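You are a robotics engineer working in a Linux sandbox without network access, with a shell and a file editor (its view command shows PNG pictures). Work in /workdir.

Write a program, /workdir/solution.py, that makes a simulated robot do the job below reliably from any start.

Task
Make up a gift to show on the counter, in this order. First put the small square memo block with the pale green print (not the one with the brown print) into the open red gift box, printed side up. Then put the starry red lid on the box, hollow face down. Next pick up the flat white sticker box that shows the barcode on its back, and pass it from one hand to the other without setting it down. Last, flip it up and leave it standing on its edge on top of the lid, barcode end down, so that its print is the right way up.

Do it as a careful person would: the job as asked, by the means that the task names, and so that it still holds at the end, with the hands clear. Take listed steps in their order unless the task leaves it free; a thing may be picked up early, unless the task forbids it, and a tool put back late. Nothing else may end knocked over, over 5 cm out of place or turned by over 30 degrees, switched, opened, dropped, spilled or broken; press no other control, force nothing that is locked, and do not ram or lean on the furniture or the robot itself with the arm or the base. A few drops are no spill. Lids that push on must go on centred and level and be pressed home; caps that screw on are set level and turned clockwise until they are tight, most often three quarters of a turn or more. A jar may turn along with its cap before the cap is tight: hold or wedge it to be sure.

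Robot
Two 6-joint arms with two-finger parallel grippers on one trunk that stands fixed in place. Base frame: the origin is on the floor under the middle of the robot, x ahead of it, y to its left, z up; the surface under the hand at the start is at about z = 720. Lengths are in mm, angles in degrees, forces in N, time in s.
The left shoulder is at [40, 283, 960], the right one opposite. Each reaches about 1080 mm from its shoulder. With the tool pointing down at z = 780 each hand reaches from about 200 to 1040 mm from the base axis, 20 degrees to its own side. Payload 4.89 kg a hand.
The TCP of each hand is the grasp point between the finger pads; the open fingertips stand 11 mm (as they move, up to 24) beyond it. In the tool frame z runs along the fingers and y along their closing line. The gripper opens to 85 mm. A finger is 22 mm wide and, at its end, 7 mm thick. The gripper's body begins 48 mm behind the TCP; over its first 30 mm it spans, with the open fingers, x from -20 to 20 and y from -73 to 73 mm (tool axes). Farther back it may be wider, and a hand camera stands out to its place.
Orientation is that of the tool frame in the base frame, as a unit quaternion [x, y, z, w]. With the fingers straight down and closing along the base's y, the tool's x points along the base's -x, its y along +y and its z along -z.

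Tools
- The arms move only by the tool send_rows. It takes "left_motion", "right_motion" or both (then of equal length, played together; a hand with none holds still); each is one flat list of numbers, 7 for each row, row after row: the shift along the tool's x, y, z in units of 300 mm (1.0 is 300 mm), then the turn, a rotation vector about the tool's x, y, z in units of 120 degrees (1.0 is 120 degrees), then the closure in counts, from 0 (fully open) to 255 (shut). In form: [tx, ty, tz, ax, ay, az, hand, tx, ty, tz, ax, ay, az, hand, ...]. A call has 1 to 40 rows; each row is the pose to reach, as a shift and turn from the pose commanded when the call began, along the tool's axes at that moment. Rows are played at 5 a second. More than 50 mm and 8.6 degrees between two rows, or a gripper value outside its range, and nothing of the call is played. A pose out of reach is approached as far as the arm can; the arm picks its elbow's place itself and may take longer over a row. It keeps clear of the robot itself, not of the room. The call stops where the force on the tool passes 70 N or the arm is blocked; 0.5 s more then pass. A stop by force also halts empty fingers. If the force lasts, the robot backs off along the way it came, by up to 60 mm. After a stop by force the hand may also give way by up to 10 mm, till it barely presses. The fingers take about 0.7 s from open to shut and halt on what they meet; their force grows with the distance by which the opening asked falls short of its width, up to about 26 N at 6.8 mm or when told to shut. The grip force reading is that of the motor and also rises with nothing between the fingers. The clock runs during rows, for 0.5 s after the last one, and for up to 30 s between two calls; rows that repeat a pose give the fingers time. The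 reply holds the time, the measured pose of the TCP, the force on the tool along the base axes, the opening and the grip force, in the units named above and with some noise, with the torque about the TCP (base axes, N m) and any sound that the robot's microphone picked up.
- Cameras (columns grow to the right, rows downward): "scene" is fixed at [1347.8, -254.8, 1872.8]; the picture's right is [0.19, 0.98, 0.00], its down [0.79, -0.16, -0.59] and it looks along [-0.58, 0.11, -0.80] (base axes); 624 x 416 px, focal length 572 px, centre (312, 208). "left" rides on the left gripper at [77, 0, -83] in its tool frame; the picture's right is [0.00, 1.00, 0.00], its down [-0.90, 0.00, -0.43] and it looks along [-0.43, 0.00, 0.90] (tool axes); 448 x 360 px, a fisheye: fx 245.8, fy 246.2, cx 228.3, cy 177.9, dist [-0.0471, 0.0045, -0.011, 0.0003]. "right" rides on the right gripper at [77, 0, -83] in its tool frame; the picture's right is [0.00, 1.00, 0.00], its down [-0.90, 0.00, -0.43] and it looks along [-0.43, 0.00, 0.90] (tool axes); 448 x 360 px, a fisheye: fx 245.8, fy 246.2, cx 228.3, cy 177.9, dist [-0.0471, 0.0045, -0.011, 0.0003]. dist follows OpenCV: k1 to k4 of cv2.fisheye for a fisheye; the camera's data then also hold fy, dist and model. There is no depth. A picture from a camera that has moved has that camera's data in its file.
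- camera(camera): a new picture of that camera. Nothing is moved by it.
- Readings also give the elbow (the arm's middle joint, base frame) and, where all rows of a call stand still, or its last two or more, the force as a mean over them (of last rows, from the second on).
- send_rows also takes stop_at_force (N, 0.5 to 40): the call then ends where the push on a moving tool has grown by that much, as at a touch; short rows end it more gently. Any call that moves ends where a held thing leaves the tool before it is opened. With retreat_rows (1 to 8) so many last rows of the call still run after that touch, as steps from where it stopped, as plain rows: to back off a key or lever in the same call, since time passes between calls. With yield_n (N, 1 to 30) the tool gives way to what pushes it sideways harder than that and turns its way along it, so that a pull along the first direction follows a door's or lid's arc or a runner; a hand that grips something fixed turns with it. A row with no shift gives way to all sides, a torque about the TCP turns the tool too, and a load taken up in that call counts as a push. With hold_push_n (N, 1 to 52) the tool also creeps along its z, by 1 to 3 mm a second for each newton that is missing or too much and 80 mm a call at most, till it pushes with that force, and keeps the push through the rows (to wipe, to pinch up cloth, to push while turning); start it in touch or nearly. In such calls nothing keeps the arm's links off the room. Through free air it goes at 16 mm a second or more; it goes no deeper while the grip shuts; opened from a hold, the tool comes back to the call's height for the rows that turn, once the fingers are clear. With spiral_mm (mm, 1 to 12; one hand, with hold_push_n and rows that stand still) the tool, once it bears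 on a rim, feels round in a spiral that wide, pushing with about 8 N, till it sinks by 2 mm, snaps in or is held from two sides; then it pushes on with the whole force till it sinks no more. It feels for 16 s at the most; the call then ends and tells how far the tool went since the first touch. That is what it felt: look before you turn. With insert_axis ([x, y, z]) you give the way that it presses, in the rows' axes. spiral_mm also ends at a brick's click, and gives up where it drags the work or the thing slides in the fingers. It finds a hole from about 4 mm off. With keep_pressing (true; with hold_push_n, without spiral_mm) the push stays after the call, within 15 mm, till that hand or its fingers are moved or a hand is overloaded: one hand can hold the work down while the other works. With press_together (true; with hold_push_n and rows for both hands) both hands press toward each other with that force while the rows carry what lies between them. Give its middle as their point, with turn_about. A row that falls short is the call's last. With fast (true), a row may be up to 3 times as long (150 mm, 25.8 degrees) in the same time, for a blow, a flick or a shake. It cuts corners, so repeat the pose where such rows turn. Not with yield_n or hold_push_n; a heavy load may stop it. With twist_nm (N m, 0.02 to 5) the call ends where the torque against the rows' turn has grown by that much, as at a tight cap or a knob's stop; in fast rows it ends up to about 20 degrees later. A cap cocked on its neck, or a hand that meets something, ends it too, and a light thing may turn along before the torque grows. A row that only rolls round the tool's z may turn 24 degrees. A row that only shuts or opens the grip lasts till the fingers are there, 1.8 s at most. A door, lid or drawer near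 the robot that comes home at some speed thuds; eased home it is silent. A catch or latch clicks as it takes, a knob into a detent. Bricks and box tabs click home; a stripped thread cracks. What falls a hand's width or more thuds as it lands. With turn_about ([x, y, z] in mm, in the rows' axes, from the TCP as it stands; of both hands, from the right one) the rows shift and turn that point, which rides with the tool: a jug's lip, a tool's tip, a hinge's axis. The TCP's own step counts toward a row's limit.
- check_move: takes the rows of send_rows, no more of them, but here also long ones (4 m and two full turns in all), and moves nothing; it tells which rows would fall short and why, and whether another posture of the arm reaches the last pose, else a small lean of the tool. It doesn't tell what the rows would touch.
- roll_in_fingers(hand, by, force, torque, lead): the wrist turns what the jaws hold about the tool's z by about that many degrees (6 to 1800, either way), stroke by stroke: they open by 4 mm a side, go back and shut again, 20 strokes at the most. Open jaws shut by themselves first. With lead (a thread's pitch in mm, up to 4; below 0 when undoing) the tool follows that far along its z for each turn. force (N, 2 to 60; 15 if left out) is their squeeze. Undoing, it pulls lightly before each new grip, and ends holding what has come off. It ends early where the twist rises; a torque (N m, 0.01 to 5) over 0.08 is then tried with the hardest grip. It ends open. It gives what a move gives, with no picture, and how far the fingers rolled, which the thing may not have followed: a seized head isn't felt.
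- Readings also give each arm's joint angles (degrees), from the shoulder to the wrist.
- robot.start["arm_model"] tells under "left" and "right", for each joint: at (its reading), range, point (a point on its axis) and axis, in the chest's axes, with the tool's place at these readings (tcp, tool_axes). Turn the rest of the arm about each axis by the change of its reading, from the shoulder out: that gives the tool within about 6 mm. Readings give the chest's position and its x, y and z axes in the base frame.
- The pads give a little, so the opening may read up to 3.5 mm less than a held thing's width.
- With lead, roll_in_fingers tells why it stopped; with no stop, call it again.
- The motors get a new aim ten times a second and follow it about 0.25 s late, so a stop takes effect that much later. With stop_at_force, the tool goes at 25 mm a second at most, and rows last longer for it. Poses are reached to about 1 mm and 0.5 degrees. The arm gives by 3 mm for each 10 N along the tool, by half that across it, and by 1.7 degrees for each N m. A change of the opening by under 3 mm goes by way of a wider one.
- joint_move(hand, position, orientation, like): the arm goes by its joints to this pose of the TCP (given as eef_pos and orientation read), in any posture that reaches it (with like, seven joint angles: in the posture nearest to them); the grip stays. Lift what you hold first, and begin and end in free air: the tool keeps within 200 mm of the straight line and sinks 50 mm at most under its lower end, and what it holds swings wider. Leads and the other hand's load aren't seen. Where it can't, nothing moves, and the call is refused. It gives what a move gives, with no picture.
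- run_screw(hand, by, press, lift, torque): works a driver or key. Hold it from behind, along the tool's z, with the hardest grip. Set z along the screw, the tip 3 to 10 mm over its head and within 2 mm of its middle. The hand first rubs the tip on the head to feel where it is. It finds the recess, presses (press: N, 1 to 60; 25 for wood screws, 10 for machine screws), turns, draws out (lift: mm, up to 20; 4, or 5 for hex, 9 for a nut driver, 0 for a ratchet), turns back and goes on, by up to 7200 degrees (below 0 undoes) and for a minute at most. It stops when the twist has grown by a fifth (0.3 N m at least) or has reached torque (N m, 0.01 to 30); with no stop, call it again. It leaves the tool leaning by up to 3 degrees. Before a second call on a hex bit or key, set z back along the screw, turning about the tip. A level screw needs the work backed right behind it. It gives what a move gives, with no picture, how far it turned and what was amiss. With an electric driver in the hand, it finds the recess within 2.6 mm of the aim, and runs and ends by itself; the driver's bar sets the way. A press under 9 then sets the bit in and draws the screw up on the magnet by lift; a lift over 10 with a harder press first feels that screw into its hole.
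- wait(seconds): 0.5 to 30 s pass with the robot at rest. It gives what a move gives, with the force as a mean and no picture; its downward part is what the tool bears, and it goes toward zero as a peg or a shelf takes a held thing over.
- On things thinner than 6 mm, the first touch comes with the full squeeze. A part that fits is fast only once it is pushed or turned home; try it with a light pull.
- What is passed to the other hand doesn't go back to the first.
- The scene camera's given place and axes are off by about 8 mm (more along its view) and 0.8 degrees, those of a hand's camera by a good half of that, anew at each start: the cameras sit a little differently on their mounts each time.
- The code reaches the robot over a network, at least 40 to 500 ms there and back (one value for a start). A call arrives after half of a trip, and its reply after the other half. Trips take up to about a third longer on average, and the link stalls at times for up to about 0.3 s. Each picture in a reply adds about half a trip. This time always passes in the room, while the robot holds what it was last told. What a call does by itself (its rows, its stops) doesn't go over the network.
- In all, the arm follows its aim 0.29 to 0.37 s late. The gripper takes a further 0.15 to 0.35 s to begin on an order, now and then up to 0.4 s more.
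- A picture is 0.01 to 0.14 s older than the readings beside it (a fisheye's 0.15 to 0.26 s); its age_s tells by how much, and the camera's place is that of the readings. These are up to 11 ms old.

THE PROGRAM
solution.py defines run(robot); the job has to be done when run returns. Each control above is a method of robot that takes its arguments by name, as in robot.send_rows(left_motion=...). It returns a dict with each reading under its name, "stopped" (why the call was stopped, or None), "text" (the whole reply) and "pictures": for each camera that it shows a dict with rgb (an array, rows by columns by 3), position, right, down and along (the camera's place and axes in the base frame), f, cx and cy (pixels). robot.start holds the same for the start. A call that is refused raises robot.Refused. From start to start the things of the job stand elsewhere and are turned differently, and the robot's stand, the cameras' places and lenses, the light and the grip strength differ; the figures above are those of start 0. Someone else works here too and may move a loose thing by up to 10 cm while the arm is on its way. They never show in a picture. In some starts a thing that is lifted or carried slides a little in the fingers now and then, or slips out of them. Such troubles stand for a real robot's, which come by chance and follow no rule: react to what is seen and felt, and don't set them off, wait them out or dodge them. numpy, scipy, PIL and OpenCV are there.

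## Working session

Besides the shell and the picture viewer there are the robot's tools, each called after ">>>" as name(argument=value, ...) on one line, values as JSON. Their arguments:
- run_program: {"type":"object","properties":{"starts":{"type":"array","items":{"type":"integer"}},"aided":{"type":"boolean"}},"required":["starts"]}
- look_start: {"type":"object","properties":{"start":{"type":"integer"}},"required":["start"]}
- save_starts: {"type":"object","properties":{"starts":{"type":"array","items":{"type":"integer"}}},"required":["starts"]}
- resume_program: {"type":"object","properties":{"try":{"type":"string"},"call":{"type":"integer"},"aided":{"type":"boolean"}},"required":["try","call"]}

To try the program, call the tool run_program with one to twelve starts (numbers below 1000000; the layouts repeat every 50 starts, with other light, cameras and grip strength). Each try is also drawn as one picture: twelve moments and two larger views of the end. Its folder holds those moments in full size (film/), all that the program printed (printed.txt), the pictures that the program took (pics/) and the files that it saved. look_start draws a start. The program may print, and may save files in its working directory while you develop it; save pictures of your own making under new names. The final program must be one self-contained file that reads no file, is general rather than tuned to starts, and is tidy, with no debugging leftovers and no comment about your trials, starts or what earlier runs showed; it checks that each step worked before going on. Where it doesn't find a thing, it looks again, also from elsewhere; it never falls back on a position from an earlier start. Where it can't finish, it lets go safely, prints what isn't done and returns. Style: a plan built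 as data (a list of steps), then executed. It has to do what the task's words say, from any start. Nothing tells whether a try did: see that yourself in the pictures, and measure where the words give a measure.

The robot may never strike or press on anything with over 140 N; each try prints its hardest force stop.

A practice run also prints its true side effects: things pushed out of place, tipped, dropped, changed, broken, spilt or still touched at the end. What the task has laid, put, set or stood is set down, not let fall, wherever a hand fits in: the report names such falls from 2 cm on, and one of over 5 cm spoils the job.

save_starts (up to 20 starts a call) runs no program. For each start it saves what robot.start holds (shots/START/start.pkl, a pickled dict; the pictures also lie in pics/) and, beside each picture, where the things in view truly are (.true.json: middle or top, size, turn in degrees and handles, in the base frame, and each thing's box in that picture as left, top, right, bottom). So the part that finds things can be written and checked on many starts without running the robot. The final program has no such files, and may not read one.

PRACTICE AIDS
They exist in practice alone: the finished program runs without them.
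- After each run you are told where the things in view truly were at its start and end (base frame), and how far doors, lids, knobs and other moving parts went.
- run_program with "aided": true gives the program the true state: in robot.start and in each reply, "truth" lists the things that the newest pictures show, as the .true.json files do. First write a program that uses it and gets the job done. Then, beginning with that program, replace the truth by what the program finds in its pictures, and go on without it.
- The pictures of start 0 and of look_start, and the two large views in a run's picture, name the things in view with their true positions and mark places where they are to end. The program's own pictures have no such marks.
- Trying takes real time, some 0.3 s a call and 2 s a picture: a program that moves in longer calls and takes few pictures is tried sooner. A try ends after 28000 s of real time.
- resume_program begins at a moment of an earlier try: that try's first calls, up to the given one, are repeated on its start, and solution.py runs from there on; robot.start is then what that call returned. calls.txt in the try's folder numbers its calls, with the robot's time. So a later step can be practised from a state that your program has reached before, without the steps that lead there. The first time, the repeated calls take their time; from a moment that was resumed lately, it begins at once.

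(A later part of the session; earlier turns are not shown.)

>>> run_program(starts=[11,22,24,23,25,26,27,28,29], aided=true)

```text
start 11: the program ran to its end; ended at 807 s after 377 calls; force stops 0; side effects: none; picture: runs/021_start11/film.png
truly, at the start (base frame, mm): memo block middle [814.0, -154.0, 731.0], turned -38.0 degrees; red gift box top [669.0, -97.0, 721.0], turned -64.0 degrees; gift box lid middle [650.0, -420.0, 730.0], turned -90.0 degrees; red gift box middle [669.0, -97.0, 750.0], turned -64.0 degrees; winter sticker box middle [591.0, 180.0, 729.0], turned -90.0 degrees; parcel middle [860.0, -420.0, 755.0], turned -93.0 degrees; shopping basket right handle middle [681.0, 453.0, 954.0], turned to 90.0 degrees (shut 90.0, open -12.0); marker pen middle [832.0, -575.0, 729.0], turned -15.0 degrees; sponge middle [805.0, 320.0, 736.0]; pen pot middle [950.0, -578.0, 769.0], turned -90.0 degrees; spray bottle middle [915.0, 325.0, 855.0], turned 0.0 degrees; empty tape core middle [1020.0, -450.0, 730.0], turned -90.0 degrees; memo block middle [1028.0, -280.0, 731.0], turned -86.0 degrees
truly, at the end (base frame, mm): gift box lid middle [669.0, -96.0, 772.0], turned -64.0 degrees; red gift box middle [670.0, -97.0, 750.0], turned -64.0 degrees; winter sticker box middle [668.0, -95.0, 856.0], turned 116.0 degrees; shopping basket right handle middle [681.0, 453.0, 954.0], turned to 90.0 degrees (shut 90.0, open -12.0); shopping basket middle [680.0, 615.0, 835.0], turned -90.0 degrees; shopping basket left handle middle [681.0, 777.0, 954.0], turned to 90.0 degrees (shut 90.0, open -12.0)
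truly, parts that move: shopping basket right handle turns from 90 (shut) to -12 (open) degrees: 90 at the start, 90 to 90 on the way, 90 at the end; spray bottle trigger turns from 0 (shut) to 20 (open) degrees: -0 at the start, -0 to -0 on the way, -0 at the end; shopping basket left handle turns from 90 (shut) to -12 (open) degrees: 90 at the start, 90 to 90 on the way, 90 at the end; sealer arm turns from -18 (shut) to 0 (open) degrees: -18 at the start, -18 to -18 on the way, -18 at the end
put the memo block into the gift box: stopped in row 10 (right hand): the held thing left the tool; the commanded pose is now the measured one
put the memo block into the gift box: the memo block is not in the right hand
put the memo block into the gift box: stopped in row 14 (right hand): the held thing left the tool; the commanded pose is now the measured one
put the memo block into the gift box: stopped in row 8 (right hand): the held thing left the tool; the commanded pose is now the measured one
put the memo block into the gift box: the right hand found no footing where it was expected
The gift is made up.

start 22: the program ran to its end; ended at 399 s after 215 calls; force stops 0; side effects: none; picture: runs/021_start22/film.png
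truly, at the start (base frame, mm): memo block middle [833.0, 108.0, 731.0], turned 64.0 degrees; red gift box top [668.0, -65.0, 721.0], turned -1.0 degrees; gift box lid middle [692.0, -423.0, 730.0], turned 137.0 degrees; red gift box middle [668.0, -65.0, 750.0], turned -1.0 degrees; winter sticker box middle [641.0, 230.0, 729.0], turned -90.0 degrees; shopping basket right handle middle [731.0, 503.0, 954.0], turned to 90.0 degrees (shut 90.0, open -12.0); spray bottle trigger middle [928.0, 375.0, 945.0], turned to -0.0 degrees (shut 0.0, open 20.0); sponge middle [855.0, 370.0, 736.0]; spray bottle middle [965.0, 375.0, 855.0], turned 0.0 degrees; parcel middle [910.0, -370.0, 755.0], turned -93.0 degrees; shopping basket middle [730.0, 665.0, 835.0], turned -90.0 degrees
truly, at the end (base frame, mm): gift box lid middle [669.0, -67.0, 772.0], turned 179.0 degrees; red gift box middle [670.0, -65.0, 750.0], turned -1.0 degrees; winter sticker box middle [670.0, -64.0, 856.0], turned 179.0 degrees; shopping basket right handle middle [731.0, 503.0, 954.0], turned to 90.0 degrees (shut 90.0, open -12.0); shopping basket middle [730.0, 665.0, 835.0], turned -90.0 degrees
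truly, parts that move: shopping basket right handle turns from 90 (shut) to -12 (open) degrees: 90 at the start, 90 to 90 on the way, 90 at the end; spray bottle trigger turns from 0 (shut) to 20 (open) degrees: -0 at the start, -0 to -0 on the way, -0 at the end; shopping basket left handle turns from 90 (shut) to -12 (open) degrees: 90 at the start, 90 to 90 on the way, 90 at the end; embossing lever turns from -30 (shut) to 0 (open) degrees: -30 at the start, -30 to -30 on the way, -30 at the end
The gift is made up.

start 24: the program ran to its end; ended at 404 s after 212 calls; force stops 0; side effects: none; picture: runs/021_start24/film.png
truly, at the start (base frame, mm): memo block middle [901.0, -171.0, 731.0], turned 58.0 degrees; red gift box top [783.0, 38.0, 721.0], turned 144.0 degrees; gift box lid middle [619.0, -192.0, 730.0], turned -26.0 degrees; red gift box middle [783.0, 38.0, 750.0], turned 144.0 degrees; winter sticker box middle [591.0, 180.0, 729.0], turned -90.0 degrees; shopping basket right handle middle [681.0, 453.0, 954.0], turned to 90.0 degrees (shut 90.0, open -12.0); spray bottle trigger middle [878.0, 325.0, 945.0], turned to -0.0 degrees (shut 0.0, open 20.0); sponge middle [805.0, 320.0, 736.0]; spray bottle middle [915.0, 325.0, 855.0], turned 0.0 degrees; shopping basket middle [680.0, 615.0, 835.0], turned -90.0 degrees; parcel middle [860.0, -420.0, 755.0], turned -93.0 degrees; gift card middle [1015.0, 300.0, 720.0], turned -90.0 degrees; stamp card middle [1015.0, 205.0, 720.0], turned -90.0 degrees
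truly, at the end (base frame, mm): red gift box top [782.0, 38.0, 721.0], turned 144.0 degrees; gift box lid middle [780.0, 38.0, 772.0], turned -36.0 degrees; red gift box middle [782.0, 38.0, 750.0], turned 144.0 degrees; winter sticker box middle [781.0, 41.0, 856.0], turned -36.0 degrees; shopping basket right handle middle [681.0, 453.0, 954.0], turned to 90.0 degrees (shut 90.0, open -12.0); shopping basket middle [680.0, 615.0, 835.0], turned -90.0 degrees; shopping basket left handle middle [681.0, 777.0, 954.0], turned to 90.0 degrees (shut 90.0, open -12.0)
truly, parts that move: shopping basket right handle turns from 90 (shut) to -12 (open) degrees: 90 at the start, 90 to 90 on the way, 90 at the end; spray bottle trigger turns from 0 (shut) to 20 (open) degrees: -0 at the start, -0 to -0 on the way, -0 at the end; shopping basket left handle turns from 90 (shut) to -12 (open) degrees: 90 at the start, 90 to 90 on the way, 90 at the end; sealer arm turns from -18 (shut) to 0 (open) degrees: -18 at the start, -18 to -18 on the way, -18 at the end; sealer time dial turns from -60 (shut) to 60 (open) degrees: -60 at the start, -60 to -60 on the way, -60 at the end
The gift is made up.

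start 23: the program ran to its end; ended at 452 s after 212 calls; force stops 0; side effects: none; picture: runs/021_start23/film.png
truly, at the start (base frame, mm): memo block middle [840.0, 14.0, 731.0], turned -142.0 degrees; red gift box top [679.0, 81.0, 721.0], turned 160.0 degrees; gift box lid middle [700.0, -231.0, 730.0], turned 19.0 degrees; red gift box middle [679.0, 81.0, 750.0], turned 160.0 degrees; winter sticker box middle [641.0, 280.0, 729.0], turned -90.0 degrees; shopping basket right handle middle [731.0, 553.0, 954.0], turned to 90.0 degrees (shut 90.0, open -12.0); spray bottle trigger middle [928.0, 425.0, 945.0], turned to -0.0 degrees (shut 0.0, open 20.0); sponge middle [855.0, 420.0, 736.0]; parcel middle [910.0, -320.0, 755.0], turned -93.0 degrees; shopping basket middle [730.0, 715.0, 835.0], turned -90.0 degrees; spray bottle middle [965.0, 425.0, 855.0], turned 0.0 degrees
truly, at the end (base frame, mm): gift box lid middle [679.0, 80.0, 772.0], turned -20.0 degrees; red gift box middle [679.0, 81.0, 750.0], turned 160.0 degrees; winter sticker box middle [679.0, 82.0, 856.0], turned -20.0 degrees; shopping basket right handle middle [731.0, 553.0, 954.0], turned to 90.0 degrees (shut 90.0, open -12.0)
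truly, parts that move: shopping basket right handle turns from 90 (shut) to -12 (open) degrees: 90 at the start, 90 to 90 on the way, 90 at the end; spray bottle trigger turns from 0 (shut) to 20 (open) degrees: -0 at the start, -0 to -0 on the way, -0 at the end; shopping basket left handle turns from 90 (shut) to -12 (open) degrees: 90 at the start, 90 to 90 on the way, 90 at the end
The gift is made up.

start 25: the program ran to its end; ended at 393 s after 212 calls; force stops 0; side effects: none; picture: runs/021_start25/film.png
truly, at the start (base frame, mm): memo block middle [865.0, -92.0, 731.0], turned -86.0 degrees; red gift box top [629.0, 95.0, 721.0], turned -137.0 degrees; gift box lid middle [593.0, -154.0, 730.0], turned -111.0 degrees; red gift box middle [629.0, 95.0, 750.0], turned -137.0 degrees; winter sticker box middle [591.0, 280.0, 729.0], turned -90.0 degrees; shopping basket right handle middle [681.0, 553.0, 954.0], turned to 90.0 degrees (shut 90.0, open -12.0); spray bottle trigger middle [878.0, 425.0, 945.0], turned to -0.0 degrees (shut 0.0, open 20.0); sponge middle [805.0, 420.0, 736.0]; spray bottle middle [915.0, 425.0, 855.0], turned 0.0 degrees; parcel middle [860.0, -320.0, 755.0], turned -93.0 degrees; shopping basket middle [680.0, 715.0, 835.0], turned -90.0 degrees
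truly, at the end (base frame, mm): gift box lid middle [628.0, 92.0, 772.0], turned -137.0 degrees; red gift box middle [628.0, 94.0, 750.0], turned -137.0 degrees; winter sticker box middle [626.0, 94.0, 856.0], turned 43.0 degrees; shopping basket right handle middle [681.0, 553.0, 954.0], turned to 90.0 degrees (shut 90.0, open -12.0); shopping basket middle [680.0, 715.0, 835.0], turned -90.0 degrees
truly, parts that move: shopping basket right handle turns from 90 (shut) to -12 (open) degrees: 90 at the start, 90 to 90 on the way, 90 at the end; spray bottle trigger turns from 0 (shut) to 20 (open) degrees: -0 at the start, -0 to -0 on the way, -0 at the end; sealer arm turns from -18 (shut) to 0 (open) degrees: -18 at the start, -18 to -18 on the way, -18 at the end
The gift is made up.

start 26: the program ran to its end; ended at 416 s after 218 calls; force stops 0; side effects: none; picture: runs/021_start26/film.png
truly, at the start (base frame, mm): memo block middle [798.0, -249.0, 731.0], turned 15.0 degrees; red gift box top [821.0, 71.0, 721.0], turned 17.0 degrees; gift box lid middle [631.0, -498.0, 730.0], turned 143.0 degrees; red gift box middle [821.0, 71.0, 750.0], turned 17.0 degrees; winter sticker box middle [641.0, 180.0, 729.0], turned -90.0 degrees; shopping basket right handle middle [731.0, 453.0, 954.0], turned to 90.0 degrees (shut 90.0, open -12.0); spray bottle trigger middle [928.0, 325.0, 945.0], turned to -0.0 degrees (shut 0.0, open 20.0); sponge middle [855.0, 320.0, 736.0]
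truly, at the end (base frame, mm): gift box lid middle [820.0, 73.0, 772.0], turned -163.0 degrees; red gift box middle [821.0, 72.0, 750.0], turned 17.0 degrees; winter sticker box middle [821.0, 72.0, 856.0], turned 17.0 degrees; shopping basket right handle middle [731.0, 453.0, 954.0], turned to 90.0 degrees (shut 90.0, open -12.0); shopping basket middle [730.0, 615.0, 835.0], turned -90.0 degrees
truly, parts that move: shopping basket right handle turns from 90 (shut) to -12 (open) degrees: 90 at the start, 90 to 90 on the way, 90 at the end; spray bottle trigger turns from 0 (shut) to 20 (open) degrees: -0 at the start, -0 to -0 on the way, -0 at the end; shopping basket left handle turns from 90 (shut) to -12 (open) degrees: 90 at the start, 90 to 90 on the way, 90 at the end
The gift is made up.

start 27: the program ran to its end; ended at 636 s after 311 calls; force stops 0; side effects: none; picture: runs/021_start27/film.png
truly, at the start (base frame, mm): memo block middle [816.0, 20.0, 731.0], turned -164.0 degrees; red gift box top [633.0, -62.0, 721.0], turned 165.0 degrees; gift box lid middle [820.0, -135.0, 730.0], turned -109.0 degrees; red gift box middle [633.0, -62.0, 750.0], turned 165.0 degrees; winter sticker box middle [591.0, 230.0, 729.0], turned -90.0 degrees; shopping basket right handle middle [681.0, 503.0, 954.0], turned to 90.0 degrees (shut 90.0, open -12.0); parcel middle [860.0, -370.0, 755.0], turned -93.0 degrees; spray bottle trigger middle [878.0, 375.0, 945.0], turned to -0.0 degrees (shut 0.0, open 20.0); sponge middle [805.0, 370.0, 736.0]; marker pen middle [832.0, -525.0, 729.0], turned -15.0 degrees
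truly, at the end (base frame, mm): gift box lid middle [602.0, -34.0, 772.0], turned 5.0 degrees; red gift box middle [603.0, -34.0, 750.0], turned -175.0 degrees; winter sticker box middle [602.0, -35.0, 856.0], turned -175.0 degrees; shopping basket right handle middle [681.0, 504.0, 954.0], turned to 90.0 degrees (shut 90.0, open -12.0); shopping basket middle [680.0, 666.0, 835.0], turned -90.0 degrees
truly, parts that move: shopping basket right handle turns from 90 (shut) to -12 (open) degrees: 90 at the start, 90 to 90 on the way, 90 at the end; spray bottle trigger turns from 0 (shut) to 20 (open) degrees: -0 at the start, -0 to -0 on the way, -0 at the end; shopping basket left handle turns from 90 (shut) to -12 (open) degrees: 90 at the start, 90 to 90 on the way, 90 at the end; embossing lever turns from -30 (shut) to 0 (open) degrees: -30 at the start, -30 to -30 on the way, -30 at the end; sealer time dial turns from -60 (shut) to 60 (open) degrees: -60 at the start, -60 to -60 on the way, -60 at the end; sealer arm turns from -18 (shut) to 0 (open) degrees: -18 at the start, -18 to -18 on the way, -18 at the end
The gift is made up.

start 28: the program ran to its end; ended at 470 s after 239 calls; force stops 0; side effects: none; picture: runs/021_start28/film.png
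truly, at the start (base frame, mm): memo block middle [972.0, -139.0, 731.0], turned 49.0 degrees; red gift box top [765.0, -57.0, 721.0], turned 9.0 degrees; gift box lid middle [689.0, -423.0, 730.0], turned -55.0 degrees; red gift box middle [765.0, -57.0, 750.0], turned 9.0 degrees; winter sticker box middle [641.0, 230.0, 729.0], turned -90.0 degrees; shopping basket right handle middle [731.0, 503.0, 954.0], turned to 90.0 degrees (shut 90.0, open -12.0); spray bottle trigger middle [928.0, 375.0, 945.0], turned to -0.0 degrees (shut 0.0, open 20.0); parcel middle [910.0, -370.0, 755.0], turned -93.0 degrees; sponge middle [855.0, 370.0, 736.0]; spray bottle middle [965.0, 375.0, 855.0], turned 0.0 degrees; marker pen middle [882.0, -525.0, 729.0], turned -15.0 degrees
truly, at the end (base frame, mm): red gift box top [764.0, -95.0, 721.0], turned 29.0 degrees; gift box lid middle [764.0, -96.0, 772.0], turned -150.0 degrees; red gift box middle [764.0, -95.0, 750.0], turned 29.0 degrees; winter sticker box middle [764.0, -95.0, 856.0], turned 29.0 degrees; shopping basket right handle middle [731.0, 503.0, 954.0], turned to 90.0 degrees (shut 90.0, open -12.0); shopping basket middle [730.0, 665.0, 835.0], turned -90.0 degrees
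truly, parts that move: shopping basket right handle turns from 90 (shut) to -12 (open) degrees: 90 at the start, 90 to 90 on the way, 90 at the end; spray bottle trigger turns from 0 (shut) to 20 (open) degrees: -0 at the start, -0 to -0 on the way, -0 at the end; shopping basket left handle turns from 90 (shut) to -12 (open) degrees: 90 at the start, 90 to 90 on the way, 90 at the end; sealer arm turns from -18 (shut) to 0 (open) degrees: -18 at the start, -18 to -18 on the way, -18 at the end; embossing lever turns from -30 (shut) to 0 (open) degrees: -30 at the start, -30 to -30 on the way, -30 at the end
The gift is made up.

start 29: the program ran to its end; ended at 471 s after 248 calls; force stops 0; side effects: none; picture: runs/021_start29/film.png
truly, at the start (base frame, mm): memo block middle [1007.0, 133.0, 731.0], turned 0.0 degrees; red gift box top [824.0, 95.0, 721.0], turned 150.0 degrees; gift box lid middle [722.0, -157.0, 730.0], turned 169.0 degrees; red gift box middle [824.0, 95.0, 750.0], turned 150.0 degrees; winter sticker box middle [691.0, 280.0, 729.0], turned -90.0 degrees; shopping basket right handle middle [781.0, 553.0, 954.0], turned to 90.0 degrees (shut 90.0, open -12.0); spray bottle trigger middle [978.0, 425.0, 945.0], turned to -0.0 degrees (shut 0.0, open 20.0); sponge middle [905.0, 420.0, 736.0]; shopping basket middle [780.0, 715.0, 835.0], turned -90.0 degrees; spray bottle middle [1015.0, 425.0, 855.0], turned 0.0 degrees
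truly, at the end (base frame, mm): red gift box top [824.0, 94.0, 721.0], turned 150.0 degrees; gift box lid middle [823.0, 94.0, 772.0], turned 150.0 degrees; red gift box middle [824.0, 94.0, 750.0], turned 150.0 degrees; winter sticker box middle [824.0, 97.0, 856.0], turned -29.0 degrees; shopping basket right handle middle [781.0, 553.0, 954.0], turned to 90.0 degrees (shut 90.0, open -12.0)
truly, parts that move: shopping basket right handle turns from 90 (shut) to -12 (open) degrees: 90 at the start, 90 to 90 on the way, 90 at the end; spray bottle trigger turns from 0 (shut) to 20 (open) degrees: -0 at the start, -0 to -0 on the way, -0 at the end; shopping basket left handle turns from 90 (shut) to -12 (open) degrees: 90 at the start, 90 to 90 on the way, 90 at the end
stand the sticker box on the lid: the sticker box is not where it was
The gift is made up.
```

```bash
cd /workdir && export OMP_NUM_THREADS=1 OPENBLAS_NUM_THREADS=1 && python dev/sm.py runs/021_start{11,27,29,28,24} | cut -c1-2200; grep -h " stands " runs/021_*/log.txt | cut -c1-150
```

```text
== runs/021_start11
<mem put 0.3> | #40 STOP stopped in row 10 (right hand): the held thing left the tool; the commanded pose is now the measured one | #40 !! travel right  -> stopped in row 10 (right hand): the held thing left the tool; the commanded pose is now th | <mem put 0.3> | <mem put 0.3> | #98 STOP stopped in row 14 (right hand): the held thing left the tool; the commanded pose is now the measured one | #98 SOUND : thud | #98 !! travel right  -> stopped in row 14 (right hand): the held thing left the tool; the commanded pose is now th | <mem put 0.3> | #126 STOP stopped in row 8 (right hand): the held thing left the tool; the commanded pose is now the measured one | <mem put 0.3> | #163 !! touch_down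 right  20 -> the right hand found no footing where it was expected | <lid put 0.2> | sq -0.8 -0.9 -0.7 -0.6 | in hand [0 -0.1 0 0 0 -0] (s=0.54,f=13,n=95) | lay -4.00 [-0.5 -0.6 | <clo press 0.0> | proud -2.77 | <sti slide 4.3> | #313 MOVED sticker box [-66.0, 124.0, 0.0] y-81.0 t90 | <sti pinch 0.2> | <sti pass 1.0> | #331 route l 11.93 | follow [-5.5 -13.7 0 0 0 -12.1] (s=0.95,f=66,n=148) | <sti pass 1.0> | follow [-0.6 -0.7 0 0 0 0.2] (s=0.79,f=53,n=164) | stands [0 -1.7 2.1 -0.8 0 0] (s=0.83,f=94,n=239)
== runs/021_start27
<mem put 0.3> | <gif nudge 3.4> | #79 MOVED memo block [-29.0, 27.0, 0.0] y-165.0 t0 | #79 MOVED ed gift box [-29.0, 28.0, 0.0] y-175.0 t0 | <lid put 2.1> | #94 MOVED ift box lid [41.0, 82.0, 0.0] y-109.0 t0 | <lid put 1.0> | sq 2.5 -0.8 -0.1 -0.2 | in hand [0 -0.3 0 0 0 0] (s=0.94,f=22,n=82) | lay -4.00 [-0.8 0.7 | <clo press 0.0> | proud -1.97 | <sti slide 5.2> | #200 MOVED sticker box [-66.0, 82.0, 0.0] y-93.0 t90 | <sti slide 4.7> | #218 MOVED sticker box [5.0, 42.0, 0.0] y-92.0 t90 | <sti slide 4.7> | #234 MOVED sticker box [-1.0, 22.0, 0.0] y-92.0 t90 | <sti slide 4.5> | #250 MOVED sticker box [0.0, 21.0, 0.0] y-93.0 t90 | <sti pinch 1.4> | <sti pass 1.1> | #266 route l 6.11 | follow [-0.3 -0.7 0 0 0 -0.7] (s=1.00,f=65,n=145) | <sti pass 1.1> | follow [6.9 -8.5 0 0 0 -9.2] (s=0.86,f=50,n=155) | stands [0 0.1 1 -1.1 0 0] (s=0.87,f=90,n=252)
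== runs/021_start29
<mem slide 4.0> | #43 MOVED memo block [-31.0, 18.0, 0.0] y0.0 t0 | <mem put 0.7> | <lid put 0.0> | sq -1.6 0.3 -0.7 0 | in hand [0.3 0 0 0 0 0] (s=0.83,f=23,n=114) | lay -4.00 [-0.5 0.7 | <clo press 0.0> | proud -1.97 | <sti slide 3.4> | #163 MOVED sticker box [-59.0, 0.0, 0.0] y-90.0 t90 | <sti pinch 0.0> | <sti pass 0.9> | follow [-0.7 0.9 0 0 0 0.1] (s=0.97,f=62,n=147) | <sti pass 0.9> | follow [-0.6 0.2 0 0 0 -0.1] (s=0.88,f=54,n=168) | stands [0 1.1 1.1 1.4 0 -0] (s=0.68,f=52,n=188) | stands [0 0.3 0 -0.2 0 0] (s=0.89,f=69,n=188)
== runs/021_start28
<mem put 0.6> | <gif nudge 2.6> | #79 MOVED memo block [3.0, -38.0, 0.0] y-61.0 t0 | #79 MOVED ed gift box [0.0, -38.0, 0.0] y29.0 t0 | <lid put 1.4> | sq 0.2 -1.2 -2.6 0.1 | in hand [0 -0.6 0 0 0 -0] (s=0.80,f=19,n=85) | lay -4.00 [0.6 -0.3 | <clo press 0.0> | proud -2.17 | <sti slide 3.5> | #179 MOVED sticker box [-61.0, 40.0, 0.0] y-91.0 t90 | <sti pinch 0.0> | <sti pass 1.0> | follow [0.8 0.9 0 0 0 -0.3] (s=1.00,f=65,n=140) | <sti pass 1.0> | follow [-0.5 2.1 0 0 0 0.5] (s=0.81,f=49,n=155) | stands [0 -0.2 -0.6 0.1 0 -0] (s=0.79,f=76,n=219)
== runs/021_start24
<mem put 0.6> | <lid put 0.2> | sq -1 -1.2 -2.3 -1.1 | in hand [0.7 0 0 0 0 0] (s=0.68,f=21,n=111) | lay -4.00 [-0.9 1 | <clo press 0.0> | proud -1.87 | <sti slide 4.3> | #151 MOVED sticker box [-59.0, 121.0, 0.0] y-91.0 t90 | <sti pinch 1.7> | <sti pass 1.0> | follow [-0.9 -0.6 0 0 0 -0.1] (s=1.00,f=57,n=144) | <sti pass 1.0> | follow [0 0.5 0 0 0 -0] (s=0.86,f=57,n=169) | stands [0 0.2 -0.6 -0.2 0 0] (s=0.78,f=65,n=189)
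 801.2 #375 r1680 stands [0.0, -1.7, 2.1, -0.8, 0.0, 0.0] fit(s=0.83,f=94,n=239)
 394.0 #213 r1043 stands [0.0, 0.2, 0.6, 0.4, 0.0, 0.0] fit(s=0.89,f=80,n=242)
 444.8 #210 r1070 stands [-0.0, -0.4, 0.1, -0.0, 0.0, -0.0] fit(s=0.81,f=90,n=242)
 399.4 #210 r1006 stands [0.0, 0.2, -0.6, -0.2, 0.0, 0.0] fit(s=0.78,f=65,n=189)
 387.2 #210 r1008 stands [0.0, 0.3, -0.1, 0.0, 0.0, 0.0] fit(s=0.82,f=92,n=248)
 410.1 #216 r1063 stands [-0.0, -0.7, -1.5, -0.6, -0.0, 0.0] fit(s=0.83,f=72,n=190)
 631.0 #309 r1376 stands [0.0, 0.1, 1.0, -1.1, -0.0, 0.0] fit(s=0.87,f=90,n=252)
 464.6 #237 r1163 stands [0.0, -0.2, -0.6, 0.1, -0.0, -0.0] fit(s=0.79,f=76,n=219)
 422.7 #222 r1048 stands [0.0, 1.1, 1.1, 1.4, 0.0, -0.0] fit(s=0.68,f=52,n=188)
 465.0 #246 r1116 stands [0.0, 0.3, 0.0, -0.2, 0.0, 0.0] fit(s=0.89,f=69,n=188)
```

```bash
cd /workdir && cat src/p2_vision.py
```

```text
# --------------------------------------------------------------------------- pictures

FISHEYE_RIM = 0.97
FLAT = np.array([30.0, 30.0, 0.0, 0.0, 0.0, 20.0])
LOOSE = np.array([20.0, 20.0, 20.0, 12.0, 12.0, 12.0])
MOUNT_SPREAD = np.array([4.0, 4.0, 4.0, 0.5, 0.5, 0.5])


def redness(rgb):
    r, g, b = np.moveaxis(rgb, -1, 0)
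    return np.minimum(r - 2 * g + b, 2 * (r - g)) / (r + 15)


def paleness(rgb):
    return rgb[..., 2] / (rgb[..., :2].max(axis=-1) + 8)


class View:
    """One picture. `mounts` holds each camera's correction, `cover` the balls in its way."""

    def __init__(self, camera, picture, mounts, cover):
        self.camera, self.lens, self.mounts = camera, picture, mounts
        axes = np.stack([picture[k] for k in ("right", "down", "along")], axis=1)
        self.given = pose(picture["position"], Rotation.from_matrix(axes).as_matrix())
        self.rgb = np.asarray(picture["rgb"], np.float32)
        self.redness, self.paleness = redness(self.rgb), paleness(self.rgb)
        self.clear = self.uncovered(cover)

    def frame(self, mount=None):
        return nudged(self.given, self.mounts[self.camera] if mount is None else mount)

    def project(self, points, mount=None):
        """Pixels of points; those outside the lens's field land far off the picture."""
        T, lens = self.frame(mount), self.lens
        p = (points - place(T)) @ T[:3, :3]
        off = np.maximum(np.hypot(p[..., 0], p[..., 1]), 1e-9)
        angle = np.minimum(np.arctan2(off, p[..., 2]), 1.4)
        if lens.get("model") == "fisheye":
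            radius = angle * np.polyval([*lens["dist"][::-1], 1.0], np.minimum(angle, 1.1) ** 2)
        else:
            radius = np.tan(angle)
        scale = [lens["f"], lens.get("fy", lens["f"])]
        return p[..., :2] * (radius / off)[..., None] * scale + [lens["cx"], lens["cy"]]

    def uncovered(self, cover):
        lens, T = self.lens, self.frame()
        mask = np.ones(self.rgb.shape[:2], np.uint8)
        if lens.get("model") == "fisheye":
            rows, columns = np.indices(mask.shape)
            mask[np.hypot(columns - lens["cx"], rows - lens["cy"]) > FISHEYE_RIM * lens["f"] * 0.95] = 0
        rays = cover[:, :3] - place(T)
        ranges = np.linalg.norm(rays, axis=1)
        for pixel, ray, far, radius in zip(self.project(cover[:, :3]), rays, ranges, cover[:, 3]):
            if far > radius + 15 and ray @ T[:3, 2] > 0.3 * far:
                size = lens["f"] * np.arcsin(min((radius + 3) / far, 0.9)) + 2
                cv2.circle(mask, (int(pixel[0]), int(pixel[1])), int(size), 0, -1)
        mask[:2] = mask[-2:] = mask[:, :2] = mask[:, -2:] = 0
        return cv2.morphologyEx(mask, cv2.MORPH_OPEN, np.ones((11, 11), np.uint8)).astype(np.float32)

    @staticmethod
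    def read(image, pixels):
        """The image's values at a two-dimensional array of pixels."""
        return cv2.remap(image, pixels.astype(np.float32), None, cv2.INTER_LINEAR)


# ------------------------------------------------------------------ fitting the things


@dataclass
class Edges:
    """Points on a thing's edges (in its own frame) and where a picture shows them."""

    view: View
    points: np.ndarray
    normals: np.ndarray
    pixels: np.ndarray
    directions: np.ndarray
    sought: int

    def errors(self, T, mount=None):
        return dot(self.view.project(carried(T, self.points), mount) - self.pixels, self.normals)


def outline(name, eye, whole):
    """Points and directions along the thing's silhouette, or else its broad face's border."""
    half = SIZE[name] / 2
    points, directions = [np.zeros((0, 3))], [np.zeros((0, 3))]
    for along, first, second in ((0, 1, 2), (1, 0, 2), (2, 0, 1)):
        for s1, s2 in product((-1, 1), repeat=2):
            seen1, seen2 = s1 * eye[first] > half[first], s2 * eye[second] > half[second]
            if (seen1 != seen2) if whole else (seen2 and along != 2):
                p = np.zeros((int(half[along] // 3), 3))
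                p[:, along] = np.linspace(5 - half[along], half[along] - 5, len(p))
                p[:, first], p[:, second] = s1 * half[first], s2 * half[second]
                if name == GIFT:
                    p[p[:, 2] < half[2] - SIZE[LID][2], :2] *= SIZE[BOX][:2] / SIZE[LID][:2]
                points.append(p)
                directions.append(np.tile(np.eye(3)[along], (len(p), 1)))
    return np.concatenate(points), np.concatenate(directions)


def find_edges(view, name, T, reach):
    """Seeks the thing's edges within `reach` pixels of where the pose T puts them."""
    red = name in RED
    white = not red and T[2, 2] > 0.7
    points, directions = outline(name, carried(inverse(T), place(view.frame())[None])[0], not white)
    if not len(points):
        return Edges(view, points, np.zeros((0, 2)), np.zeros((0, 2)), directions, 0)
    pixels = view.project(carried(T, points))
    normals = unit(view.project(carried(T, points + directions)) - pixels)[:, ::-1] * [1, -1]
    inward = points * [0.9, 0.9, 1.0 if white else 0.9]
    normals *= np.sign(dot(normals, pixels - view.project(carried(T, inward))))[:, None]
    offsets = np.arange(-reach - 3, reach + 3.1, 0.5)
    lines = pixels[:, None] + offsets[:, None] * normals[:, None]
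    visible = view.read(view.clear, lines).min(axis=1) > 0.99
    colours = view.read(view.rgb, lines)
    steps = (colours[:, :-2] - colours[:, 2:])[:, 3:-3]
    fall, fitting = np.linalg.norm(steps, axis=-1), True
    if red:
        tone = view.read(view.redness, lines)
        inner, outer = tone[:, :-8], tone[:, 8:]
        fitting = (inner > 0.03) & (outer < np.minimum(inner - 0.06, 0.16))
        visible &= outer.min(axis=1) < 0.16
    elif white:
        fitting = (view.read(view.paleness, lines)[:, :-8] > 0.68) & (colours[:, :-8, 2] > 72)
        fall = steps[..., 2]
    offsets = offsets[4:-4]
    merit = np.where(fitting & (np.abs(offsets) <= reach), fall, 0) / (1 + (offsets / (1.5 * reach)) ** 2)
    best = np.clip(merit.argmax(axis=1), 2, len(offsets) - 3)
    rows = np.arange(len(best))
    window = best[:, None] + np.arange(-2, 3)
    weights = np.maximum(fall[rows[:, None], window] - 0.4 * fall[rows, best][:, None], 0) + 1e-9
    shift = (weights * offsets[window]).sum(axis=1) / weights.sum(axis=1)
    good = visible & (merit[rows, best] > 6.5)
    found = pixels + shift[:, None] * normals
    return Edges(view, points[good], normals[good], found[good], directions[good], int(visible.sum()))


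def robust_fit(errors, spread, scale):
    """The parameters, each about `spread` from zero, that make errors(parameters) small."""
    x, free = np.zeros(len(spread)), np.flatnonzero(spread)
    e = errors(x)
    slopes = np.stack([(errors(0.01 * np.eye(len(x))[i]) - e) / 0.01 for i in free], axis=1)
    for _ in range(6):
        weights = 1 / (1 + (e / scale) ** 2)
        prior = 1 / spread[free] ** 2
        normal = slopes.T @ (slopes * weights[:, None]) + np.diag(prior)
        x[free] -= np.linalg.solve(normal, slopes.T @ (weights * e) + prior * x[free])
        e = errors(x)
    return x


@dataclass
class Fit:
    """A pose and how the pictures bear it out.

    Of the outline's points that are in sight (`sought`), the share `support` lies on an
    edge; `firmness` counts these along whichever of its two main directions has fewer.
    """

    pose: np.ndarray
    support: float
    firmness: int
    sought: int

    @property
    def sure(self):
        return self.support > 0.68 and self.firmness >= 8

    @property
    def refuted(self):
        return self.support < 0.5 and self.sought > 25


def judge(views, name, T):
    slacks = [np.hypot(1.1, view.lens["f"] / np.linalg.norm(place(T) - place(view.frame()))) for view in views]
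    edges = [find_edges(view, name, T, round(slack) + 2) for view, slack in zip(views, slacks)]
    held = np.concatenate([e.directions[np.abs(e.errors(T)) < slack] for e, slack in zip(edges, slacks)])
    sought = sum(e.sought for e in edges)
    return Fit(T, len(held) / max(sought, 1), int(held.sum(axis=0)[:2].min()), sought)


def freedom(T):
    """How a thing at rest may be off its pose: along level ground, or any way if it leans."""
    up = np.abs(T[2, :3])
    return np.concatenate([30.0 * (up < 0.5), 20.0 * (up > 0.5)]) if up.max() > 0.9999 else LOOSE


def fit_thing(views, name, T, spread, reaches=(9, 5, 3, 2)):
    for reach in reaches:
        edges = [find_edges(view, name, T, reach) for view in views]

        def errors(step):
            return np.concatenate([e.errors(nudged(T, step)) for e in edges])

        T = nudged(T, robust_fit(errors, spread, reach / 4))
    return judge(views, name, T)


def calibrate(views, things, cameras, reaches):
    """Adjusts the cameras' mounts and the things' poses till all pictures agree."""
    mounts, names = views[0].mounts, list(things)
    spread = np.concatenate([np.tile(MOUNT_SPREAD, len(cameras)), np.tile(FLAT, len(names)), [1.0, 1.0]])
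    for reach in reaches:
        edges = [(name, find_edges(view, name, things[name], reach)) for name in names for view in views]

        def unpack(x):
            blocks = x[:-2].reshape(-1, 6)
            return ({c: mounts[c] + b for c, b in zip(cameras, blocks)},
                    {n: nudged(things[n], b) for n, b in zip(names, blocks[len(cameras):])})

        def errors(x):
            new_mounts, poses = unpack(x)
            bleed = {name: x[-1 if name in RED else -2] for name in names}
            drift = [new_mounts[c] / MOUNT_SPREAD for c in cameras]
            return np.concatenate(
                [e.errors(poses[n], new_mounts.get(e.view.camera)) + bleed[n] for n, e in edges] + drift)

        new_mounts, poses = unpack(robust_fit(errors, spread, reach / 4))
        mounts.update(new_mounts)
        things.update(poses)


# ------------------------------------------------------------------ finding the things

CELL = 4.0
AREA = (440.0, 1200.0, -700.0, 560.0)


def plan_grid(area, z, cell=CELL):
    x, y = np.meshgrid(np.arange(area[0], area[1], cell), np.arange(area[2], area[3], cell), indexing="ij")
    return np.stack([x, y, np.full_like(x, z)], axis=-1)


def plan_view(views, grid, image_of):
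    """The mean of the pictures as they fall on a level grid, and where any of them does."""
    total, weight = 0.0, 1e-6
    for view in views:
        pixels = view.project(grid)
        nearness = (400 / np.linalg.norm(grid - place(view.frame()), axis=-1)) ** 2
        share = view.read(view.clear, pixels) * nearness
        total, weight = total + share * view.read(image_of(view), pixels), weight + share
    return (total / weight).astype(np.float32), (weight > 0.02).astype(np.float32)


def oblong(size, yaw, grow):
    reach = int((np.hypot(*size[:2]) / 2 + 16) / CELL)
    cells = np.moveaxis(np.mgrid[-reach:reach + 1, -reach:reach + 1], 0, -1) * CELL
    beyond = (np.abs(cells @ turn(Z, yaw)[:2, :2]) - size[:2] / 2 - grow).max(axis=-1)
    return np.clip(0.5 - beyond / CELL, 0, 1).astype(np.float32)


@dataclass
class Bed:
    """Where a thing may rest: an area of a plane, and the thing's axes in that plane's frame."""

    ground: np.ndarray
    area: tuple
    rest: np.ndarray


OPEN_COUNTER = Bed(pose(COUNTER * Z), AREA, UPRIGHT)


def bed_under(name, T, reach=250.0):
    rest = max(RESTS, key=lambda rest: rest[2] @ T[2, :3])
    ground = backed(T @ pose(axes=rest.T), np.abs(rest[2]) @ SIZE[name] / 2)
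    return Bed(ground, (-reach, reach, -reach, reach), rest)


def beds_after_fall(name, others):
    """Every way in which a thing may have landed: on the counter, on another thing or against it."""
    near = (-170.0, 170.0, -170.0, 170.0)
    beds = [replace(OPEN_COUNTER, rest=rest) for rest in RESTS[:4]]
    for other, T in others.items():
        height = place(T)[2] + SIZE[other][2] / 2 - COUNTER
        top = pose([*place(T)[:2], COUNTER + height], turn(Z, heading(T)))
        beds += [Bed(top, near, rest) for rest in RESTS[:4]]
        for side, slope, rest in product(range(0, 360, 90), (15, 27, 40, 55, 72), RESTS[:2]):
            if 0.4 < height / np.sin(np.radians(slope)) / SIZE[name][0] < 1.15:
                out = turn(Z, side) @ X
                beds.append(Bed(top @ pose(out * SIZE[other] / 2, turn(Z, side) @ turn(Y, slope)), near, rest))
    return beds


def rough_places(views, name, bed, count=5):
    """Scores and poses where an oblong of the thing's size and colour stands out on the bed."""
    size = np.abs(bed.rest) @ SIZE[name]
    grid = plan_grid(bed.area, size[2])
    plan, seen = plan_view(views, carried(bed.ground, grid), lambda view: (
        np.clip((view.redness - 0.02) * 7, 0, 1) if name in RED
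        else np.clip((view.paleness - 0.6) * 3, 0, 1) * np.clip(view.rgb[..., 2] / 100 - 0.3, 0, 1)))

    def mean(kernel):
        shown, total = (cv2.filter2D(m, -1, kernel, borderType=cv2.BORDER_CONSTANT) for m in (seen, plan * seen))
        return total / np.maximum(shown, 0.6 * kernel.sum() + 0.01)

    yaws = np.arange(0, 90 if size[0] == size[1] else 180, 5)
    scores = np.stack([mean(oblong(size, yaw, -1) - oblong(size, yaw, -17))
                       - mean(oblong(size, yaw, 12) - oblong(size, yaw, 2))
                       + 0.3 * mean(oblong(size, yaw, -17)) for yaw in yaws])
    best, found = scores.max(axis=0), []
    while len(found) < count and best.max() > 0.2:
        i, j = np.unravel_index(best.argmax(), best.shape)
        axes = turn(Z, yaws[scores[:, i, j].argmax()]) @ bed.rest
        found.append((best[i, j], bed.ground @ pose(grid[i, j] * [1, 1, 0.5], axes)))
        best[np.linalg.norm(grid - grid[i, j], axis=-1) < 0.7 * SIZE[name][1]] = 0
    return found


def faces_of(views, name, T, margin=5):
    """The face on T's z axis, a pixel to the mm, from the sharpest pictures that show it."""
    a, b, c = SIZE[name] / 2
    grid, faces = plan_grid((margin - a, a - margin, margin - b, b - margin), c, 1.0), []
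    for view in views:
        eye = carried(inverse(T), place(view.frame())[None])[0]
        pixels = view.project(carried(T, grid))
        shown = view.read(view.clear, pixels) > 0.99
        if shown.mean() > 0.7 and unit(eye)[2] > 0.25:
            face = view.read(view.rgb, pixels)
            face[~shown] = np.median(face[shown], axis=0)
            faces.append((shown.mean() ** 4 * view.lens["f"] ** 2 * eye[2] / np.linalg.norm(eye) ** 3, face))
    return [face for _, face in sorted(faces, key=lambda pair: -pair[0])[:3]]
```

```bash
cd /workdir && cat src/p3_scene.py
```

```text
def against_paper(face):
    return face / np.maximum(cv2.morphologyEx(face, cv2.MORPH_CLOSE, np.ones((25, 25), np.uint8)), 1)


def starriness(views, name, T):
    """The share of a lid's top that small bright spots take."""
    spots = [cv2.morphologyEx(face[..., 1], cv2.MORPH_TOPHAT, np.ones((21, 21), np.uint8)) > 35
             for face in faces_of(views, name, T, margin=14)]
    return max([0.0] + [mask.mean() for mask in spots])


def darkest_ink(views, T):
    """How dark the darkest print on a memo block's top is, and how far toward brown."""
    inks = [(1.0, 1.0, 1.0)]
    for face in faces_of(views, MEMO, T):
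        tones = against_paper(face).reshape(-1, 3)
        inks.append(tones[np.argsort(tones[:, :2].sum(axis=1))[:40]].mean(axis=0))
    r, g, _ = np.mean(inks, axis=0)
    return 1 - g, (r - g) / (1.01 - g)


def barcode_ahead(views, T):
    """Above zero if the sticker box's barcode lies toward T's x, below if the other way."""
    ahead = behind = 0.0
    for face in faces_of(views, STICKER, T):
        ink = 1 - against_paper(face[..., 1])
        ahead, behind = ahead + ink[107:127, 63:103].mean(), behind + ink[::-1, ::-1][107:127, 63:103].mean()
    return (ahead - behind) / (ahead + behind + 0.04)


def panel_ahead(views, T):
    """As barcode_ahead for the sticker box's gaudy front, told by the side of its red panel; else zero."""
    for face in faces_of(views, STICKER, T)[:1]:
        tones = redness(cv2.GaussianBlur(face, (0, 0), 2.5))
        if (tones - cv2.GaussianBlur(tones, (0, 0), 9)).std() > 0.032:
            return 4 * (tones[28:-28, -35:].mean() - tones[28:-28, :35].mean())
    return 0.0


def as_printed(views, name, T):
    """T turned to agree with the thing's print, or None if the print is not that thing's."""
    if name in RED:
        return T if name == BOX or starriness(views, name, T) > 0.07 else None
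    sides = sorted([T, T @ pose(axes=OVERTURNED)], key=lambda side: -side[2, 2])
    for side, behind in (sides, sides[::-1]):
        if name == MEMO:
            darkness, brownness = darkest_ink(views, side)
            if darkness > 0.03:
                return side if brownness < 0.07 else None
            continue
        for facing, ahead in ((behind, panel_ahead(views, side)), (side, barcode_ahead(views, side))):
            if abs(ahead) > 0.15:
                return facing @ pose(axes=turn(Z, 180 * (ahead < 0)))
    blank = name == MEMO and T[2, 2] < 0.7 and [side for side in sides[::-1] if not faces_of(views, MEMO, side)]
    return blank[0] if blank else None


def counter_edge(views):
    """The counter's near edge: its x on the base's y = 0 line and its slope."""
    grid = plan_grid((380, 760, -450, 350), COUNTER, 2.0)
    bright, seen = plan_view(views, grid, lambda v: np.log(v.rgb[..., 0] + 20))
    step = np.clip(bright[4:] - bright[:-4], -0.3, 0.3) * seen[4:] * seen[:-4]
    ys = grid[0, :, 1]
    best = (-np.inf, 0.0, 0.0)
    for slope in np.tan(np.radians(np.arange(-12, 12.1, 0.5))):
        rows = np.arange(len(step))[:, None] + slope * ys / 2
        lines = ndimage.map_coordinates(step, [rows, np.indices(rows.shape)[1]], order=1).mean(axis=1)
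        lines = ndimage.gaussian_filter1d(lines, 1.0)
        best = max(best, (lines.max(), grid[lines.argmax() + 2, 0, 0], slope))
    if best[0] < 0.08:
        raise Trouble("the counter's edge is not seen")
    return pose([best[1], 0, COUNTER], turn(Z, -np.degrees(np.arctan(best[2]))))


# ------------------------------------------------------------------------- the clutter


def spread_by(mask, pixels):
    return cv2.dilate(mask.astype(np.uint8), np.ones((pixels, pixels), np.uint8)) > 0


def open_ground(view, things, edge):
    """For each pixel, the height down to which its ray is known to be free."""
    r, g, b = np.moveaxis(view.rgb, -1, 0)
    wooden = (r > 0.9 * g) & (b < 0.96 * g) & (g > 40) & (view.redness < 0.12) & (view.clear > 0)
    shade = 125 * np.log(cv2.GaussianBlur(view.rgb, (0, 0), 0.8) + 30)
    slopes = [np.int16(cv2.Sobel(shade, -1, *order)) for order in ((1, 0), (0, 1))]
    smooth = wooden & ~spread_by(cv2.Canny(*slopes, 20, 50, L2gradient=True), 3)
    patches, count = ndimage.label(ndimage.binary_opening(smooth, np.ones((3, 3))))
    cells = view.read(patches.astype(np.float32), np.round(view.project(plan_grid(AREA, COUNTER, 8.0))))
    areas = np.bincount(cells.astype(int).ravel(), minlength=count + 1) * 8.0**2
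    bare = spread_by((areas > 180.0**2)[patches] & (patches > 0), 5)

    floor = np.zeros(np.add(bare.shape, 2), bool)
    pixels = np.round(view.project(carried(edge, plan_grid((-500, 10, -900, 900), 0, 3.0)))).astype(int)
    floor[tuple(np.clip(pixels[..., ::-1] + 1, 0, np.add(bare.shape, 1)).T)] = True
    bare |= spread_by(floor[1:-1, 1:-1], 5) & wooden

    ground = np.where(bare, COUNTER, np.inf).astype(np.float32)
    for name, T in things.items():
        rim = carried(T, np.array(list(product((-0.53, 0, 0.53), repeat=3))) * SIZE[name])
        mask = cv2.fillConvexPoly(np.zeros_like(view.clear), cv2.convexHull(np.int32(view.project(rim))), 1)
        inside = mask * view.clear > 0
        ground[inside] = np.minimum(ground[inside], rim[:, 2].max())
    return cv2.morphologyEx(ground, cv2.MORPH_OPEN, np.ones((5, 5), np.uint8))


class Clutter:
    """Whatever else stands on the counter: the space through which no picture sees it bare."""

    EXTENT = (440.0, 1200.0, -780.0, 780.0)
    VOXEL = 7.0
    HEIGHT = 290.0
    OVERHANG = 0.2

    def __init__(self, views, things, edge):
        grounds = [open_ground(view, things, edge) for view in views]

        def free_rays(grid):
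            return sum(cv2.remap(ground, np.float32(view.project(grid)), None, cv2.INTER_NEAREST,
                                 borderValue=np.inf) <= grid[..., 2] for view, ground in zip(views, grounds))

        base = plan_grid(self.EXTENT, COUNTER + 10, self.VOXEL)
        rays = sum(view.read(view.clear, view.project(base)) for view in views)
        feet = (free_rays(base) <= 0.25 * rays) & (carried(inverse(edge), base)[..., 0] > 0)
        for name, T in things.items():
            feet &= (np.abs(carried(inverse(T), base)[..., :2]) > SIZE[name][:2] / 2 + 8).any(axis=-1)
        feet = ndimage.binary_opening(feet, np.ones((3, 3)))
        aside = ndimage.distance_transform_edt(~feet) * self.VOXEL
        layers = [feet] + [(free_rays(base + Z * rise) == 0) & (aside <= self.OVERHANG * rise)
                           for rise in np.arange(self.VOXEL, self.HEIGHT, self.VOXEL)]
        full = np.stack(layers + [np.zeros_like(feet)] * 12, axis=-1)
        labels, _ = ndimage.label(full)
        full &= np.isin(labels, labels[..., 0])
        self.origin = base[0, 0]
        self.field = self.VOXEL * np.float32(np.where(
            full, 0.5 - ndimage.distance_transform_edt(full), ndimage.distance_transform_edt(~full) - 0.5))

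    def distance(self, points):
        index = (points - self.origin) / self.VOXEL
        inside = np.clip(index, 0, np.array(self.field.shape) - 1)
        distance = ndimage.map_coordinates(self.field, np.moveaxis(inside, -1, 0), order=1)
        return np.where(distance > 0, np.hypot(distance, self.VOXEL * np.linalg.norm(index - inside, axis=-1)), distance)
```

```bash
cd /workdir && ls && wc -l src/*.py solution.py
```

```text
dev
pics
runs
shots
solution.py
src
start0
   258 src/p1_geometry.py
   325 src/p2_vision.py
   145 src/p3_scene.py
   116 src/p4_arms.py
   119 src/p5_work.py
   298 src/p6_moves.py
   358 src/p7_worker.py
   529 src/p8_steps.py
  2217 solution.py
  4365 total
```

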